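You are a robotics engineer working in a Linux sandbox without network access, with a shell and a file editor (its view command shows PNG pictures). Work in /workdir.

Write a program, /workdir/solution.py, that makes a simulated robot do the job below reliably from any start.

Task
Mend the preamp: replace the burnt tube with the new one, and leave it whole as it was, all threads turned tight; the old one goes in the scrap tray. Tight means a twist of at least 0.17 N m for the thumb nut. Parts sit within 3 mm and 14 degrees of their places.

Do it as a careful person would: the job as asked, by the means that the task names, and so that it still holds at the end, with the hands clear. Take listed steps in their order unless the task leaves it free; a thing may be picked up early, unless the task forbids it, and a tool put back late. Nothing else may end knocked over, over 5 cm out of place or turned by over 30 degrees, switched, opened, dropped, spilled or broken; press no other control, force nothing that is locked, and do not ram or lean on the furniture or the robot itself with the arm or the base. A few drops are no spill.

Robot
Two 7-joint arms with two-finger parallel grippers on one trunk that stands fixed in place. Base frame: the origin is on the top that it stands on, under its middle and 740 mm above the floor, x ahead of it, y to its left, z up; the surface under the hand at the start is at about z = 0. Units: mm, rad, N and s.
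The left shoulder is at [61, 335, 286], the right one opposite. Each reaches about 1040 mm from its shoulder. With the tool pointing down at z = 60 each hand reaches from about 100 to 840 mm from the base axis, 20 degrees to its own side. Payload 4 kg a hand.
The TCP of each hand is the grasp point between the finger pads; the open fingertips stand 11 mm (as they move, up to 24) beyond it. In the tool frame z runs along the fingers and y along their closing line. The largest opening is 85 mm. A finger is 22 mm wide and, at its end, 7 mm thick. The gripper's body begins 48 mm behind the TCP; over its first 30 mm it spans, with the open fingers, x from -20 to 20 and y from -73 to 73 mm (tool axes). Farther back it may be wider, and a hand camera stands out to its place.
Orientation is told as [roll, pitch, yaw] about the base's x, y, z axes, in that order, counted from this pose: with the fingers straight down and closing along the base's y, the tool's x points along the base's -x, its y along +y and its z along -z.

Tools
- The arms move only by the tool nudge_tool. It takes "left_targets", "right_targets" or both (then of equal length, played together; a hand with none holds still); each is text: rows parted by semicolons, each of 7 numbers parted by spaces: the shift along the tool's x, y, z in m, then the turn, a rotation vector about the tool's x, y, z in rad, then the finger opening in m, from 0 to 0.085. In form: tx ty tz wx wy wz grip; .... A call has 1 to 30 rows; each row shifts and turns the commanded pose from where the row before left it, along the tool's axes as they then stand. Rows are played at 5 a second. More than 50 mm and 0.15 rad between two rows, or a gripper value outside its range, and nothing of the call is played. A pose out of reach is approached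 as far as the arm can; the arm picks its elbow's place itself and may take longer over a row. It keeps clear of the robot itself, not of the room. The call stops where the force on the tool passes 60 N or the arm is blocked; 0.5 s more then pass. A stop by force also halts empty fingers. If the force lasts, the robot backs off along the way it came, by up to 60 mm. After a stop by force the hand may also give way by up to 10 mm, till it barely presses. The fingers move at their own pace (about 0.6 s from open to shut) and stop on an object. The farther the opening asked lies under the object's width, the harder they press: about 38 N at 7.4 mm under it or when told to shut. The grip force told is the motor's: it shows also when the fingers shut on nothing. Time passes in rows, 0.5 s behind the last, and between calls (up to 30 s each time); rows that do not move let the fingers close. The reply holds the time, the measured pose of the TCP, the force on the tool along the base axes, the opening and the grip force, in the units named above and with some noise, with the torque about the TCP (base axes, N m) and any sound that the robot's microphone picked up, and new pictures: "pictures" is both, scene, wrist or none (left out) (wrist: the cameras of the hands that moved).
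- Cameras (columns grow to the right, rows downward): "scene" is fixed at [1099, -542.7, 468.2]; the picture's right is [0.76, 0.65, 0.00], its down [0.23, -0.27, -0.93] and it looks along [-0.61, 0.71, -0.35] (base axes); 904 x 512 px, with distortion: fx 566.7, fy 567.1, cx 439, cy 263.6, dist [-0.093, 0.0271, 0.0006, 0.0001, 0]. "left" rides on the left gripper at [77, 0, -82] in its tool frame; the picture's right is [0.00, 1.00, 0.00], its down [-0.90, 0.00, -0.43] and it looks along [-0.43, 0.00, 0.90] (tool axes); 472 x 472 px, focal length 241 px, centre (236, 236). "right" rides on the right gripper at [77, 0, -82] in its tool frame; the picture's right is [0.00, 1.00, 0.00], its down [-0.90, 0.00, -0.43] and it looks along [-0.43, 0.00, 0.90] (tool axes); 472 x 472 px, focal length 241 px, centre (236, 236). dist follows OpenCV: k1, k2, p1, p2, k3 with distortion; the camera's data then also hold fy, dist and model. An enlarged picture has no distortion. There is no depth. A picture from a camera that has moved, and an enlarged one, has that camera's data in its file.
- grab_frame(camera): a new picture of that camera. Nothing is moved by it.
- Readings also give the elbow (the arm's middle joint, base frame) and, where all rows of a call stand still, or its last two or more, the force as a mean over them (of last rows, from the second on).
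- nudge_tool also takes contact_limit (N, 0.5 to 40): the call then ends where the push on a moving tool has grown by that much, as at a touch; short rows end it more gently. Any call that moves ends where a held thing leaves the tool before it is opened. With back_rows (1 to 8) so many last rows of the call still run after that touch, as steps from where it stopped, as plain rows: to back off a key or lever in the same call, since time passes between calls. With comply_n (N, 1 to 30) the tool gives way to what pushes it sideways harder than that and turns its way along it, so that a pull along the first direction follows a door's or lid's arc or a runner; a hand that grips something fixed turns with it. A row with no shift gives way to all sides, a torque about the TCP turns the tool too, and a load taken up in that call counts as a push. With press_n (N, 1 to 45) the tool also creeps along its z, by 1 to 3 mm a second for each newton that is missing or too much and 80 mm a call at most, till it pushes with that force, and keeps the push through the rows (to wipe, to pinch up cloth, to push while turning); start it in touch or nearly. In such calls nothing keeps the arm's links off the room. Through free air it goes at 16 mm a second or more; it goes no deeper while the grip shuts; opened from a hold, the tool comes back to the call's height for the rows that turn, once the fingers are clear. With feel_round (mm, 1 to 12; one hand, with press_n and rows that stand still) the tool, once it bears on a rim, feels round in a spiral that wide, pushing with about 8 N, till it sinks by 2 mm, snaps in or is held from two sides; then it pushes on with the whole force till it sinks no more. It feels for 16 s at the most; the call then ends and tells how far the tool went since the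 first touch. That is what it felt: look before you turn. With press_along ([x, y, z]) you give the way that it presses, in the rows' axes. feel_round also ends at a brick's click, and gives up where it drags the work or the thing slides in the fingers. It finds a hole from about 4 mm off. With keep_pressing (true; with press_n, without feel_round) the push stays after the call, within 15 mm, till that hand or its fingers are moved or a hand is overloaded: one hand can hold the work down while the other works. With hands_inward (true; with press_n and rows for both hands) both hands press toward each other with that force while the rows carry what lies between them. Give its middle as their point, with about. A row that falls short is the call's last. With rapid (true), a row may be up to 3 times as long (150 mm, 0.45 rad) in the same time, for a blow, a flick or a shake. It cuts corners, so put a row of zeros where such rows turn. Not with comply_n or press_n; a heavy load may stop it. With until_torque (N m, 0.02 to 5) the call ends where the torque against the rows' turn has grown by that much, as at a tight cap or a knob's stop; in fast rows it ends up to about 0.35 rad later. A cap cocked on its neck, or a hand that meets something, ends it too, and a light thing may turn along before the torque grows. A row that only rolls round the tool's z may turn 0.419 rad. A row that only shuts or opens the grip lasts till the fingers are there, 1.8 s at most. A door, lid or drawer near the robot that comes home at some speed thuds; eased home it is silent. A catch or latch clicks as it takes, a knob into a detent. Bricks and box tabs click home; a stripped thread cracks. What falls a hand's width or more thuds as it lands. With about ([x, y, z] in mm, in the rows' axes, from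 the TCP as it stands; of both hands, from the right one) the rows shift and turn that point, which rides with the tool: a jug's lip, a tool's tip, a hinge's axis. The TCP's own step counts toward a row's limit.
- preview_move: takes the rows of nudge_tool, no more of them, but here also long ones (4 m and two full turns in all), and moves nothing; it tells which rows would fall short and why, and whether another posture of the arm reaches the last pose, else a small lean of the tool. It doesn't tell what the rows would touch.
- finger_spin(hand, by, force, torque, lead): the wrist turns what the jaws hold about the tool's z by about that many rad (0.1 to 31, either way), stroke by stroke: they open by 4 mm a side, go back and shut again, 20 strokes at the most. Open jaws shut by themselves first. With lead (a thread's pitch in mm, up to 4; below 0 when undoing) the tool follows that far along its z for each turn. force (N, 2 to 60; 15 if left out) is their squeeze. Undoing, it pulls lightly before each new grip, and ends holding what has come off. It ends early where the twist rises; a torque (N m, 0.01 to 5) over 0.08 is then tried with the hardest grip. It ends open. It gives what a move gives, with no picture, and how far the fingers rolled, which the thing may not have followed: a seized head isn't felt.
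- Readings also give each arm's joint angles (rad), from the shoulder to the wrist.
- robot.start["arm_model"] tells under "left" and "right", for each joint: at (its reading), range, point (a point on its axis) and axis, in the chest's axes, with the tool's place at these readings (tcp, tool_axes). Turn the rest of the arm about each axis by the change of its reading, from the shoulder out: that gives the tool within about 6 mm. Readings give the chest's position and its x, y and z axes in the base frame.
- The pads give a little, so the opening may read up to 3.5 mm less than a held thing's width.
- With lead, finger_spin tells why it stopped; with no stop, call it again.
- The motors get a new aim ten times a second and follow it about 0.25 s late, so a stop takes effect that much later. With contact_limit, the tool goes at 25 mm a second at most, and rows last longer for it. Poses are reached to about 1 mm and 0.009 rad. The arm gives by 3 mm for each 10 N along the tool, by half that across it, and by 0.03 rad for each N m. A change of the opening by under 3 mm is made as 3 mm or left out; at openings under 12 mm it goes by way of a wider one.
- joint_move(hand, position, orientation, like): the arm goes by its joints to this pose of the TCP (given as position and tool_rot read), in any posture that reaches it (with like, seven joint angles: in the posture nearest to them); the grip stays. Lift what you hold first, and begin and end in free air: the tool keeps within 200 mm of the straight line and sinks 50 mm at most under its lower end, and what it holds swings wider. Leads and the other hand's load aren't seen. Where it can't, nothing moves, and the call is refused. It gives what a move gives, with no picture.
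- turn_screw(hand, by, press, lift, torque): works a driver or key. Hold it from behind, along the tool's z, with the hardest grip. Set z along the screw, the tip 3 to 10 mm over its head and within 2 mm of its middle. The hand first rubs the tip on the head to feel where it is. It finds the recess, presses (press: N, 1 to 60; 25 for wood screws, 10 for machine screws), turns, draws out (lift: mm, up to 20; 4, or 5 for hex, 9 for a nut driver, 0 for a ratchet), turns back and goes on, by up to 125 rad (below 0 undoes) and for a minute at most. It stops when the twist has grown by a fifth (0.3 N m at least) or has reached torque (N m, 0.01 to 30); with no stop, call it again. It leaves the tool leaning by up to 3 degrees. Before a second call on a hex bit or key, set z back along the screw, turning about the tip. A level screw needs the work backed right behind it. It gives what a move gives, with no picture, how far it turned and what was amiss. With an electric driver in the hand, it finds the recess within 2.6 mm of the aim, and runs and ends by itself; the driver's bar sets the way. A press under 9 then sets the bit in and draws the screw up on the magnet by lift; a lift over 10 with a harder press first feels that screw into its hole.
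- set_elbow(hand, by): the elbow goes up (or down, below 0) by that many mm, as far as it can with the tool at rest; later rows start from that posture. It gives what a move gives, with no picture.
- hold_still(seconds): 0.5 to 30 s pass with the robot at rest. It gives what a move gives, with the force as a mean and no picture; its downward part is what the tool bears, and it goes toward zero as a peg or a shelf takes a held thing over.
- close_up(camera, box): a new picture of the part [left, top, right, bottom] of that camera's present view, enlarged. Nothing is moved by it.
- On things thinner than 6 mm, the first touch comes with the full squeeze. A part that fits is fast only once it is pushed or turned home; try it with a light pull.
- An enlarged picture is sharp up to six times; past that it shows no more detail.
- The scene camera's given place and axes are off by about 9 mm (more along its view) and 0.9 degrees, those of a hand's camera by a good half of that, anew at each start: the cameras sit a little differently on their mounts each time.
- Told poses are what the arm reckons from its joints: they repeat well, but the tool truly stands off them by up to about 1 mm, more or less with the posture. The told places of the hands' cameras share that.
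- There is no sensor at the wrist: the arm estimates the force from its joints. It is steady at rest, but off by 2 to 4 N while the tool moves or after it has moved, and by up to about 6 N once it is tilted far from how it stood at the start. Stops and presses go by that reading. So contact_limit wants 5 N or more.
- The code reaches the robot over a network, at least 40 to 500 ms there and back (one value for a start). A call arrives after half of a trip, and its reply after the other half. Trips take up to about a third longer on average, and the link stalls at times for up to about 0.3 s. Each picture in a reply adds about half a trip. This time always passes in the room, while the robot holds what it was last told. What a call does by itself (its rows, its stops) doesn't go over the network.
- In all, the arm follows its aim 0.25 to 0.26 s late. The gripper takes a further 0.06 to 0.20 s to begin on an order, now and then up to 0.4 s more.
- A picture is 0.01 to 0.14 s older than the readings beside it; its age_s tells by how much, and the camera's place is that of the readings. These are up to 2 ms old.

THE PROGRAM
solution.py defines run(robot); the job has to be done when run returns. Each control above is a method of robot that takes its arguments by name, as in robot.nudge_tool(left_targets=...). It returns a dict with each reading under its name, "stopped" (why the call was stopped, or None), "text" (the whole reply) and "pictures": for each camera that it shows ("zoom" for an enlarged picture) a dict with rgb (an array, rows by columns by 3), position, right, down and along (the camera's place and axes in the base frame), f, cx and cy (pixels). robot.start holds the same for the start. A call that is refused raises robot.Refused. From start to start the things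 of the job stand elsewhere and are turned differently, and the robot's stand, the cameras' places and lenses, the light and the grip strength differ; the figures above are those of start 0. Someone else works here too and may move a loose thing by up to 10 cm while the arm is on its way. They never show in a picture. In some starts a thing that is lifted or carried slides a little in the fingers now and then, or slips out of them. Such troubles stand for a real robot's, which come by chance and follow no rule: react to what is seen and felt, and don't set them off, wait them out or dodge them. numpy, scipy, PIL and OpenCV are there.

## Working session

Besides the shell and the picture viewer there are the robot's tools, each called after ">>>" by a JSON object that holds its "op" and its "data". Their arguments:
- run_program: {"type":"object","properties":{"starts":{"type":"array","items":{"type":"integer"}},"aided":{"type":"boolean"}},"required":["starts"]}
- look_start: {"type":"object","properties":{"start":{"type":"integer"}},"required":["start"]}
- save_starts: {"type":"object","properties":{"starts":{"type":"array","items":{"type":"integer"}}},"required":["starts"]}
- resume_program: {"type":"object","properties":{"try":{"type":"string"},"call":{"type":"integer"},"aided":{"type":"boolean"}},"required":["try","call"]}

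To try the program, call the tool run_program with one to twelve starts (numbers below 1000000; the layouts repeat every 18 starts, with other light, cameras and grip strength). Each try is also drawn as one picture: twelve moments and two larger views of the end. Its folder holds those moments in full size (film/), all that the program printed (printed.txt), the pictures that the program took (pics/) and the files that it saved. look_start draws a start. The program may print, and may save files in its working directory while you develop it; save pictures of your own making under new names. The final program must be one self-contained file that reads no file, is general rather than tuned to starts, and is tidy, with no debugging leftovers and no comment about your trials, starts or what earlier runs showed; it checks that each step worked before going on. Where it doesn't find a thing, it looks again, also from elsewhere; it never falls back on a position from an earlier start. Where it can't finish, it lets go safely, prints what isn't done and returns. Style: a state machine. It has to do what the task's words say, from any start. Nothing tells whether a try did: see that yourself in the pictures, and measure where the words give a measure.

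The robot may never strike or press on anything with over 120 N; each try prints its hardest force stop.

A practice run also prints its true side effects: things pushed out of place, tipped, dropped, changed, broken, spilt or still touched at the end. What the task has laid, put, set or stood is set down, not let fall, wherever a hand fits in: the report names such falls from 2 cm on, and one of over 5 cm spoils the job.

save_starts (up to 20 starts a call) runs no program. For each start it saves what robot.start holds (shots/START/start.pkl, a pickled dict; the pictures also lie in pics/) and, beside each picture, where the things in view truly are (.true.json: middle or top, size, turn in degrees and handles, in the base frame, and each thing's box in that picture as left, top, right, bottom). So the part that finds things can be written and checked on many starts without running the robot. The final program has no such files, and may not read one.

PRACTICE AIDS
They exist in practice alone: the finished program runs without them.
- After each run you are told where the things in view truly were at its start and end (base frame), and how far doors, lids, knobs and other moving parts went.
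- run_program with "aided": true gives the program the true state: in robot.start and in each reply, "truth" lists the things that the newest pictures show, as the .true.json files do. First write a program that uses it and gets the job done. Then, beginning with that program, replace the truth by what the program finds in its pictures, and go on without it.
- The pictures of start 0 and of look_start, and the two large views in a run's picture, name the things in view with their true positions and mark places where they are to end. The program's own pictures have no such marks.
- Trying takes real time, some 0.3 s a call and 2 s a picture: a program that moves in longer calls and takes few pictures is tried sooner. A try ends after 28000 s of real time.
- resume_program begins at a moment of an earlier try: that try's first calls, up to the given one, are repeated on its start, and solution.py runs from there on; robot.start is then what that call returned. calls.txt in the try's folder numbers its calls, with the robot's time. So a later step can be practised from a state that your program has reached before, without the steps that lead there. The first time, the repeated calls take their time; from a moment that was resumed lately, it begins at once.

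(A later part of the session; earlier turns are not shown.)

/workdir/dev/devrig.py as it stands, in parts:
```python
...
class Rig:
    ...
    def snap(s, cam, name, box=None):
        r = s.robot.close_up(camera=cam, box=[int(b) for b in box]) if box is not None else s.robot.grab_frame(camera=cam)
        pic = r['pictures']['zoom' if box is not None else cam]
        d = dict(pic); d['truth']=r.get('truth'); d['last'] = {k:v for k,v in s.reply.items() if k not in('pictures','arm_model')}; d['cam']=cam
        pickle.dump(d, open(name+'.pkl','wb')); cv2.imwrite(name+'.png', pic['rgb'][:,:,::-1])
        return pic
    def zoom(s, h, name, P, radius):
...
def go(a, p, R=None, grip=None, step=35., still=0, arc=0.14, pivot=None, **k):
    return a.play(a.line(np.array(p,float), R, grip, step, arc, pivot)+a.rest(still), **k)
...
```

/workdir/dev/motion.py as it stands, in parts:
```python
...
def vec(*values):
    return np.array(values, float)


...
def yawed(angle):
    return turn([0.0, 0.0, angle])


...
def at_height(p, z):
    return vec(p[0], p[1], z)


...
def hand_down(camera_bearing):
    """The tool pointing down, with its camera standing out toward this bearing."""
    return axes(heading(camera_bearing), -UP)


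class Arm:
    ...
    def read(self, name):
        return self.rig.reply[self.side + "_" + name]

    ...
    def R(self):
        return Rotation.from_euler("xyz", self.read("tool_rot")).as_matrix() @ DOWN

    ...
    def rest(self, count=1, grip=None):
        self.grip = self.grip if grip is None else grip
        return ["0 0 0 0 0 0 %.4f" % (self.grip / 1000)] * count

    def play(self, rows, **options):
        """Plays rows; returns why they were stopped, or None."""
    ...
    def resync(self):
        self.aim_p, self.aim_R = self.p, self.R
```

```bash
cd /workdir/dev
cat > c1.py <<'EOF'
def run(robot):
    g=Rig(robot); L,R=g.left,g.right
    T=robot.start['truth']
    cage=[t for t in T if t['name']=='tube cage'][0]; O=at_height(cage['centre'],0); b=math.radians(cage['yaw']-90)
    P=lambda u,v,z: O+yawed(b)@vec(u,v,z)
    tube=[t for t in T if t['name']=='tube' and t['tilt']>45][0]; C=vec(*tube['centre'])
    go(L,[430,330,330],hand_down(0.3),85); g.snap('left','L_far')
    go(R,at_height(R.p,340),hand_down(b))
    go(R,P(-20,-220,300),still=1); g.snap('right','R_survey')
    go(R,at_height(C,130),still=1); g.snap('right','R_tube_full'); g.zoom('right','R_tube0',C,60)
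    g.snap('right','R_f0',[0,250,170,420]); g.snap('right','R_f1',[302,250,472,420])
    go(R,at_height(C,130),hand_down(b-1.57),still=1); g.zoom('right','R_tube1',C,60)
    go(R,P(0,-200,150),still=1); g.zoom('right','R_block',P(5,-200,25),45)
    go(R,P(0,-94,200),still=1); g.snap('right','R_amp'); g.zoom('right','R_nut0',P(0,-94,78),32)
    go(R,P(0,-94,125),grip=34,still=1); g.zoom('right','R_nut1',P(0,-94,78),28)
    go(R,P(0,-94,230),grip=85); go(R,P(-60,0,230),hand_down(b),still=1); g.snap('right','R_top')
    go(R,[480,-330,330])
    go(L,P(0,215,200),hand_down(b),still=1); g.snap('left','L_tray')
    g.snap('left','L_f0',[0,250,170,420]); g.snap('left','L_f1',[302,250,472,420])
    go(L,P(-60,20,230),still=1); g.snap('left','L_top')
    go(L,P(0,94,200),hand_down(b+1.3),still=1); g.zoom('left','L_nut0',P(0,94,78),32)
    L.play(L.rest(1,0)+L.rest(2)); R.play(R.rest(1,0)+R.rest(2)); print('grip',L.read('grip_force'),R.read('grip_force'))
EOF
cat motion.py devrig.py c1.py > ../solution.py
```

```text
(no output)
```

>>> {"op": "run_program", "data": {"starts": [0,1,5,12], "aided": true}}

```text
start 0: the program ran to its end; ended at 42 s after 33 calls; force stops 0; side effects: none; picture: runs/017_start0/film.png
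truly, at the start (base frame, mm): tube cage middle [555.0, 10.0, 106.0], turned 90.0 degrees; tube middle [555.0, -15.0, 96.0], turned 90.0 degrees; tube middle [584.0, -240.0, 24.0], turned -90.0 degrees; thumb nut middle [555.0, -84.0, 73.0], turned 90.0 degrees; thumb nut middle [555.0, 104.0, 73.0], turned 90.0 degrees; burnt tube middle [555.0, 35.0, 96.0], turned 90.0 degrees; scrap tray top [560.0, 225.0, 13.0], turned 90.0 degrees; tube preamp middle [527.0, 10.0, 61.0], turned 90.0 degrees; preamp leaflet middle [250.0, 20.0, 133.0], turned 90.0 degrees; brown work board middle [560.0, 20.0, 13.0], turned 90.0 degrees
truly, at the end (base frame, mm): tube cage middle [555.0, 10.0, 106.0], turned 90.0 degrees; tube middle [555.0, -15.0, 96.0], turned 90.0 degrees; tube middle [584.0, -240.0, 24.0], turned -90.0 degrees; thumb nut middle [555.0, -84.0, 73.0], turned 90.0 degrees; thumb nut middle [555.0, 104.0, 73.0], turned 90.0 degrees; burnt tube middle [555.0, 35.0, 96.0], turned 90.0 degrees; scrap tray top [560.0, 225.0, 13.0], turned 90.0 degrees; tube preamp middle [527.0, 10.0, 61.0], turned 90.0 degrees; brown work board middle [560.0, 20.0, 13.0], turned 90.0 degrees; scrap tray middle [560.0, 225.0, 20.0], turned 90.0 degrees; preamp leaflet middle [250.0, 20.0, 133.0], turned 90.0 degrees
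grip 30.8 28.5

start 1: the program ran to its end; ended at 52 s after 33 calls; force stops 0; side effects: none; picture: runs/017_start1/film.png
truly, at the start (base frame, mm): tube cage middle [555.0, 60.0, 106.0], turned 90.0 degrees; tube middle [555.0, 35.0, 96.0], turned 90.0 degrees; tube middle [599.0, -233.0, 19.0], turned -156.0 degrees; thumb nut middle [555.0, -34.0, 73.0], turned 90.0 degrees; thumb nut middle [555.0, 154.0, 73.0], turned 90.0 degrees; burnt tube middle [555.0, 85.0, 96.0], turned 90.0 degrees; scrap tray top [560.0, 275.0, 13.0], turned 90.0 degrees; preamp leaflet middle [250.0, 70.0, 133.0], turned 90.0 degrees; tube preamp middle [527.0, 60.0, 61.0], turned 90.0 degrees; brown work board middle [560.0, 70.0, 13.0], turned 90.0 degrees
truly, at the end (base frame, mm): tube cage middle [555.0, 60.0, 106.0], turned 90.0 degrees; tube middle [555.0, 35.0, 96.0], turned 90.0 degrees; tube middle [599.0, -233.0, 19.0], turned -156.0 degrees; thumb nut middle [555.0, -34.0, 73.0], turned 90.0 degrees; thumb nut middle [555.0, 154.0, 73.0], turned 90.0 degrees; burnt tube middle [555.0, 85.0, 96.0], turned 90.0 degrees; scrap tray top [560.0, 275.0, 13.0], turned 90.0 degrees; tube preamp middle [527.0, 60.0, 61.0], turned 90.0 degrees; brown work board middle [560.0, 70.0, 13.0], turned 90.0 degrees; scrap tray middle [560.0, 275.0, 20.0], turned 90.0 degrees; preamp leaflet middle [250.0, 70.0, 133.0], turned 90.0 degrees
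grip 35.1 36.4

start 5: the program ran to its end; ended at 42 s after 33 calls; force stops 0; side effects: none; picture: runs/017_start5/film.png
truly, at the start (base frame, mm): tube cage middle [456.0, 46.0, 106.0], turned 135.0 degrees; tube middle [474.0, 28.0, 96.0], turned 135.0 degrees; tube middle [731.0, -155.0, 15.0], turned 170.0 degrees; thumb nut middle [523.0, -21.0, 73.0], turned 135.0 degrees; thumb nut middle [390.0, 112.0, 73.0], turned 135.0 degrees; burnt tube middle [438.0, 64.0, 96.0], turned 135.0 degrees; scrap tray top [308.0, 202.0, 13.0], turned 135.0 degrees; preamp leaflet middle [234.0, -162.0, 133.0], turned 135.0 degrees; tube preamp middle [436.0, 26.0, 61.0], turned 135.0 degrees; scrap tray middle [308.0, 202.0, 20.0], turned 135.0 degrees
truly, at the end (base frame, mm): tube cage middle [456.0, 46.0, 106.0], turned 135.0 degrees; tube middle [474.0, 28.0, 96.0], turned 135.0 degrees; tube middle [731.0, -155.0, 15.0], turned 170.0 degrees; thumb nut middle [523.0, -21.0, 73.0], turned 135.0 degrees; thumb nut middle [390.0, 112.0, 73.0], turned 135.0 degrees; burnt tube middle [438.0, 64.0, 96.0], turned 135.0 degrees; scrap tray top [308.0, 202.0, 13.0], turned 135.0 degrees; tube preamp middle [436.0, 26.0, 61.0], turned 135.0 degrees; brown work board middle [453.0, 57.0, 13.0], turned 135.0 degrees; scrap tray middle [308.0, 202.0, 20.0], turned 135.0 degrees; preamp leaflet middle [234.0, -162.0, 133.0], turned 135.0 degrees
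grip 31.0 27.6

start 12: the program ran to its end; ended at 59 s after 33 calls; force stops 0; side effects: none; picture: runs/017_start12/film.png
truly, at the start (base frame, mm): tube cage middle [505.0, 60.0, 106.0], turned 90.0 degrees; tube middle [505.0, 35.0, 96.0], turned 90.0 degrees; tube middle [454.0, -102.0, 24.0], turned -58.0 degrees; thumb nut middle [505.0, -34.0, 73.0], turned 90.0 degrees; thumb nut middle [505.0, 154.0, 73.0], turned 90.0 degrees; burnt tube middle [505.0, 85.0, 96.0], turned 90.0 degrees; scrap tray top [510.0, 275.0, 13.0], turned 90.0 degrees; preamp leaflet middle [200.0, 69.0, 133.0], turned 90.0 degrees; tube preamp middle [477.0, 60.0, 61.0], turned 90.0 degrees; scrap tray middle [510.0, 275.0, 20.0], turned 90.0 degrees
truly, at the end (base frame, mm): tube cage middle [505.0, 60.0, 106.0], turned 90.0 degrees; tube middle [505.0, 35.0, 96.0], turned 90.0 degrees; tube middle [454.0, -102.0, 24.0], turned -58.0 degrees; thumb nut middle [505.0, -34.0, 73.0], turned 90.0 degrees; thumb nut middle [505.0, 154.0, 73.0], turned 90.0 degrees; burnt tube middle [505.0, 85.0, 96.0], turned 90.0 degrees; scrap tray top [510.0, 275.0, 13.0], turned 90.0 degrees; tube preamp middle [477.0, 60.0, 61.0], turned 90.0 degrees; brown work board middle [510.0, 70.0, 13.0], turned 90.0 degrees; scrap tray middle [510.0, 275.0, 20.0], turned 90.0 degrees; preamp leaflet middle [200.0, 69.0, 133.0], turned 90.0 degrees
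grip 30.2 30.4
```

```bash
ls /workdir/runs
```

```text
002_start0
003_start0
004_start0
005_start0
006_start0
007_start0
008_start0
009_start0
010_start0
011_start0
012_start0
013_start0
014_start0
015_start0
016_start0
017_start0
017_start1
017_start12
017_start5
```

```bash
cd /workdir; ls; ls dev; cat dev/motion.py
```

```text
dev
pics
runs
shots
solution.py
start0
base.py
c1.py
devrig.py
e1.py
e10.py
e11.py
e12.py
e13.py
e14.py
e15.py
e2.py
e3.py
e4.py
e5.py
e6.py
e7.py
e8.py
e9.py
motion.py
sheet.py
import math

import cv2
import numpy as np
from scipy.optimize import least_squares
from scipy.spatial.transform import Rotation

UP = np.array([0.0, 0.0, 1.0])
DOWN = np.diag([-1.0, 1.0, -1.0])


def vec(*values):
    return np.array(values, float)


def unit(v):
    return np.asarray(v, float) / np.linalg.norm(v)


def turn(rotvec):
    return Rotation.from_rotvec(rotvec).as_matrix()


def rotvec(matrix):
    return Rotation.from_matrix(matrix).as_rotvec()


def yawed(angle):
    return turn([0.0, 0.0, angle])


def heading(angle):
    return vec(math.cos(angle), math.sin(angle), 0.0)


def bearing(v):
    return math.atan2(v[1], v[0])


def wrap(angle):
    return (angle + math.pi) % (2 * math.pi) - math.pi


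def at_height(p, z):
    return vec(p[0], p[1], z)


def axes(x, z):
    """The frame with this z axis whose x axis is nearest to x."""
    z = unit(z)
    x = unit(x - np.dot(x, z) * z)
    return np.column_stack([x, np.cross(z, x), z])


def hand_down(camera_bearing):
    """The tool pointing down, with its camera standing out toward this bearing."""
    return axes(heading(camera_bearing), -UP)


class Arm:
    UPPER, FORE, HAND = 421.0, 314.5, 310.0

    def __init__(self, rig, side):
        self.rig, self.side = rig, side
        self.sign = 1.0 if side == "left" else -1.0
        self.shoulder = vec(61.0, 335.0 * self.sign, 286.0)
        self.aim_p, self.aim_R = self.p, self.R
        self.grip = min(85.0, self.opening)

    def read(self, name):
        return self.rig.reply[self.side + "_" + name]

    @property
    def p(self):
        return np.array(self.read("position"), float)

    @property
    def R(self):
        return Rotation.from_euler("xyz", self.read("tool_rot")).as_matrix() @ DOWN

    @property
    def opening(self):
        return self.read("opening")

    def posture(self, p, R):
        """Stretch, wrist bend and wrist roll of the arm at this pose, with the elbow up."""
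        span = p - self.HAND * R[:, 2] - self.shoulder
        stretch = np.linalg.norm(span)
        side = unit(np.cross(UP, span))
        cosine = (self.FORE ** 2 + stretch ** 2 - self.UPPER ** 2) / (2 * self.FORE * stretch)
        fore = turn(side * math.acos(np.clip(cosine, -1, 1))) @ unit(span)
        bend = math.acos(np.clip(fore @ R[:, 2], -1, 1))
        hinge = np.cross(fore, R[:, 2])
        roll = self.sign * math.atan2(-hinge @ R[:, 0], -hinge @ R[:, 1])
        return stretch, bend, roll

    def twist_to(self, p, R):
        """Swing and twist that lead to R without running the wrist through its stop."""
        relative = self.aim_R.T @ R
        swing = np.cross(UP, relative[:, 2])
        swing *= math.acos(np.clip(relative[2, 2], -1, 1)) / max(np.linalg.norm(swing), 1e-9)
        twist = rotvec(turn(-swing) @ relative)[2]
        roll = self.read("joint angles")[6]
        for s in np.linspace(0, 1, 13):
            model = self.posture(self.aim_p + s * (p - self.aim_p),
                                 self.aim_R @ turn(s * swing) @ yawed(s * twist))[2]
            roll += wrap(model - roll)
        if abs(roll) > math.pi + 0.15:
            twist -= self.sign * math.copysign(2 * math.pi, roll)
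        return swing, twist

    def row(self, p, R, grip):
        """One row toward a pose, rounded as the robot rounds it; the aim follows."""
        shift = np.round(self.aim_R.T @ (p - self.aim_p), 1)
        spin = np.round(rotvec(self.aim_R.T @ R), 3)
        self.aim_p = self.aim_p + self.aim_R @ shift
        self.aim_R = self.aim_R @ turn(spin)
        self.grip = grip
        return "%.4f %.4f %.4f %.3f %.3f %.3f %.4f" % (*(shift / 1000), *spin, grip / 1000)

    def line(self, p, R=None, grip=None, step=35.0, arc=0.14, pivot=None, direct=False):
        """Rows along a straight line to a pose; pivot is the tool point that goes straight."""
        p0, R0 = self.aim_p, self.aim_R
        R = R0 if R is None else R
        grip = self.grip if grip is None else grip
        pivot = np.zeros(3) if pivot is None else pivot
        swing, twist = (rotvec(R0.T @ R), 0.0) if direct else self.twist_to(p, R)
        angle = math.hypot(np.linalg.norm(swing), twist)
        start, end = p0 + R0 @ pivot, p + R @ pivot
        length = np.linalg.norm(end - start) + angle * np.linalg.norm(pivot)
        count = max(1, math.ceil(length / step), math.ceil(angle / arc))
        rows = []
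        for s in np.arange(1, count + 1) / count:
            Rs = R0 @ turn(s * swing) @ yawed(s * twist)
            rows.append(self.row(start + s * (end - start) - Rs @ pivot, Rs, grip))
        return rows

    def rest(self, count=1, grip=None):
        self.grip = self.grip if grip is None else grip
        return ["0 0 0 0 0 0 %.4f" % (self.grip / 1000)] * count

    def play(self, rows, **options):
        """Plays rows; returns why they were stopped, or None."""
        for first in range(0, len(rows), 30):
            targets = {self.side + "_targets": "; ".join(rows[first:first + 30])}
            reply = self.rig.call("nudge_tool", **targets, **options)
            if reply["stopped"]:
                self.resync()
                return reply["stopped"]
        return None

    def resync(self):
        self.aim_p, self.aim_R = self.p, self.R
```

```bash
cd /workdir; cat dev/devrig.py; cat dev/c1.py; ls runs; ls runs/017_start0; nproc; free -g; python3 -c "import cv2, scipy, numpy; print(cv2.__version__, scipy.__version__, numpy.__version__)"
```

```text
import pickle, os, time
np.set_printoptions(precision=2, suppress=True, linewidth=170)
class Rig:
    def __init__(s, robot):
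        s.robot = robot; s.reply = robot.start
        s.left, s.right = Arm(s,'left'), Arm(s,'right')
    def call(s, name, **k):
        s.reply = getattr(s.robot, name)(**k); return s.reply
    def snap(s, cam, name, box=None):
        r = s.robot.close_up(camera=cam, box=[int(b) for b in box]) if box is not None else s.robot.grab_frame(camera=cam)
        pic = r['pictures']['zoom' if box is not None else cam]
        d = dict(pic); d['truth']=r.get('truth'); d['last'] = {k:v for k,v in s.reply.items() if k not in('pictures','arm_model')}; d['cam']=cam
        pickle.dump(d, open(name+'.pkl','wb')); cv2.imwrite(name+'.png', pic['rgb'][:,:,::-1])
        return pic
    def zoom(s, h, name, P, radius):
        if h=='scene':
            c = pickle.load(open('/workdir/shots/%s/start.pkl'%os.getcwd().split('start')[-1].split('_')[0],'rb'))['pictures']['scene']
        else:
            a=getattr(s,h); p,R=a.p,a.R
            c=dict(position=p+R@[77,0,-82], right=R@[0,1,0], down=R@[-0.9026,0,-0.4305], along=R@[-0.4305,0,0.9026], f=241.4, cx=236, cy=236)
        d = np.array(P,float)-c['position']; z = d@c['along']
        u, v = c['cx']+c['f']*(d@c['right'])/z, c['cy']+c['f']*(d@c['down'])/z
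        r = c['f']*radius/z
        W,H = (472,472) if h!='scene' else (904,512)
        return s.snap(h, name, [max(0,u-r), max(0,v-r), min(W,u+r), min(H,v+r)])
    def truth(s, name, cam='scene'):
        return [(t['centre'],t['yaw'],t['tilt']) for t in s.robot.grab_frame(camera=cam)['truth'] if t['name']==name and 'centre' in t]
def go(a, p, R=None, grip=None, step=35., still=0, arc=0.14, pivot=None, **k):
    return a.play(a.line(np.array(p,float), R, grip, step, arc, pivot)+a.rest(still), **k)
def say(a, tag=''):
    l=a.rig.reply; h=a.side
    extra=' '.join('%s=%s'%(k,v) for k,v in l.items() if not k.startswith(('left','right','chest','stopped')) and k not in ('text','pictures','time_s','stopped','truth','arm_model'))
    print(tag,'t%.0f p%s b%.3f F%s Mz%.2f o%.1f g%.0f'%(l['time_s'],a.p,bearing(a.R[:,0]),np.round(l.get(h+'_mean force',l[h+'_force']),1),l[h+'_moment'][2],a.opening,l[h+'_grip_force']), (l['stopped'] or '')[:90], extra)
def run(robot):
    g=Rig(robot); L,R=g.left,g.right
    T=robot.start['truth']
    cage=[t for t in T if t['name']=='tube cage'][0]; O=at_height(cage['centre'],0); b=math.radians(cage['yaw']-90)
    P=lambda u,v,z: O+yawed(b)@vec(u,v,z)
    tube=[t for t in T if t['name']=='tube' and t['tilt']>45][0]; C=vec(*tube['centre'])
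    go(L,[430,330,330],hand_down(0.3),85); g.snap('left','L_far')
    go(R,at_height(R.p,340),hand_down(b))
    go(R,P(-20,-220,300),still=1); g.snap('right','R_survey')
    go(R,at_height(C,130),still=1); g.snap('right','R_tube_full'); g.zoom('right','R_tube0',C,60)
    g.snap('right','R_f0',[0,250,170,420]); g.snap('right','R_f1',[302,250,472,420])
    go(R,at_height(C,130),hand_down(b-1.57),still=1); g.zoom('right','R_tube1',C,60)
    go(R,P(0,-200,150),still=1); g.zoom('right','R_block',P(5,-200,25),45)
    go(R,P(0,-94,200),still=1); g.snap('right','R_amp'); g.zoom('right','R_nut0',P(0,-94,78),32)
    go(R,P(0,-94,125),grip=34,still=1); g.zoom('right','R_nut1',P(0,-94,78),28)
    go(R,P(0,-94,230),grip=85); go(R,P(-60,0,230),hand_down(b),still=1); g.snap('right','R_top')
    go(R,[480,-330,330])
    go(L,P(0,215,200),hand_down(b),still=1); g.snap('left','L_tray')
    g.snap('left','L_f0',[0,250,170,420]); g.snap('left','L_f1',[302,250,472,420])
    go(L,P(-60,20,230),still=1); g.snap('left','L_top')
    go(L,P(0,94,200),hand_down(b+1.3),still=1); g.zoom('left','L_nut0',P(0,94,78),32)
    L.play(L.rest(1,0)+L.rest(2)); R.play(R.rest(1,0)+R.rest(2)); print('grip',L.read('grip_force'),R.read('grip_force'))
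002_start0
003_start0
004_start0
005_start0
006_start0
007_start0
008_start0
009_start0
010_start0
011_start0
012_start0
013_start0
014_start0
015_start0
016_start0
017_start0
017_start1
017_start12
017_start5
L_f0.pkl
L_f0.png
L_f1.pkl
L_f1.png
L_far.pkl
L_far.png
L_nut0.pkl
L_nut0.png
L_top.pkl
L_top.png
L_tray.pkl
L_tray.png
R_amp.pkl
R_amp.png
R_block.pkl
R_block.png
R_f0.pkl
R_f0.png
R_f1.pkl
R_f1.png
R_nut0.pkl
R_nut0.png
R_nut1.pkl
R_nut1.png
R_survey.pkl
R_survey.png
R_top.pkl
R_top.png
R_tube0.pkl
R_tube0.png
R_tube1.pkl
R_tube1.png
R_tube_full.pkl
R_tube_full.png
calls.txt
film
film.png
pics
printed.txt
solution.py
2
               total        used        free      shared  buff/cache   available
Mem:               3           0           3           0           0           3
Swap:              0           0           0
4.12.0 1.16.1 2.3.5
```

```bash
cd /workdir; cat dev/sheet.py; cd runs/017_start0; SC=1 python3 ../../dev/sheet.py /tmp/a.png 4 L_far.png R_survey.png R_tube_full.png R_tube0.png R_tube1.png R_block.png R_amp.png R_nut0.png R_nut1.png R_top.png L_tray.png L_top.png
```

```text
import sys
from PIL import Image, ImageDraw
out, cols = sys.argv[1], int(sys.argv[2]); fs = sys.argv[3:]
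import os
sc = float(os.environ.get('SC', 1))
ims = [Image.open(f).convert('RGB') for f in fs]
ims = [i.resize((int(i.width*sc), int(i.height*sc)), Image.LANCZOS) for i in ims]
w = max(i.width for i in ims); h = max(i.height for i in ims)
W = Image.new('RGB', (w*cols, h*((len(ims)+cols-1)//cols)))
for k,(i,f) in enumerate(zip(ims,fs)):
    W.paste(i, (w*(k%cols), h*(k//cols)))
    ImageDraw.Draw(W).text((w*(k%cols)+3, h*(k//cols)+3), '/'.join(f.split('/')[-2:])[-34:], fill=(0,255,0))
W.save(out)
```

View /tmp/a.png

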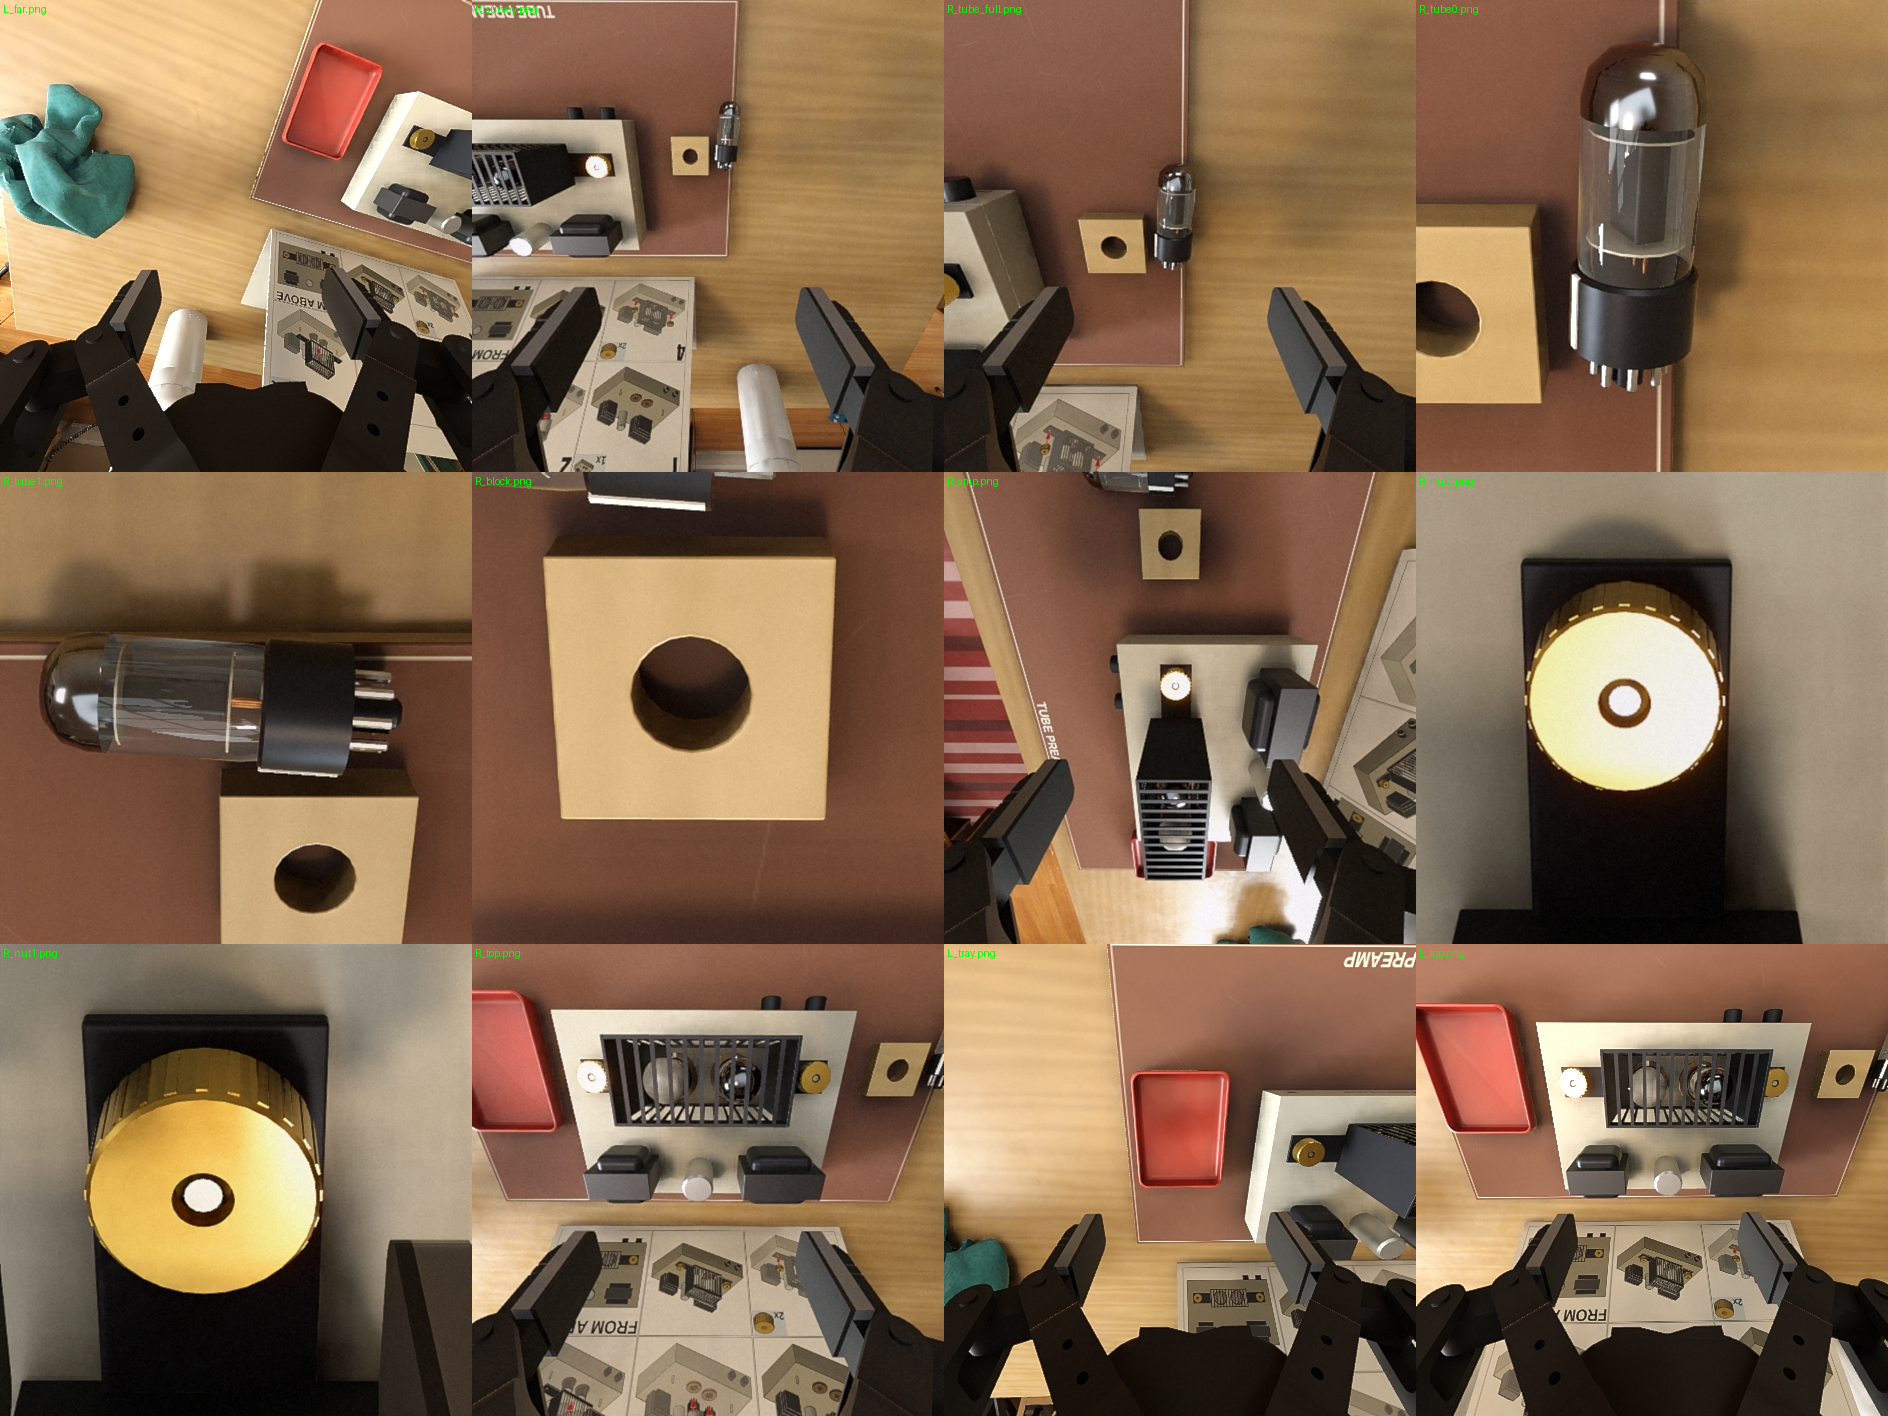

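```bash
cd /workdir/runs; SC=0.66 python3 ../dev/sheet.py /tmp/a.png 6 $(for s in 1 5 12; do for n in R_survey R_tube0 R_tube1 R_nut1 R_top R_f0; do echo 017_start$s/$n.png; done; done)
```

```text
(no output)
```

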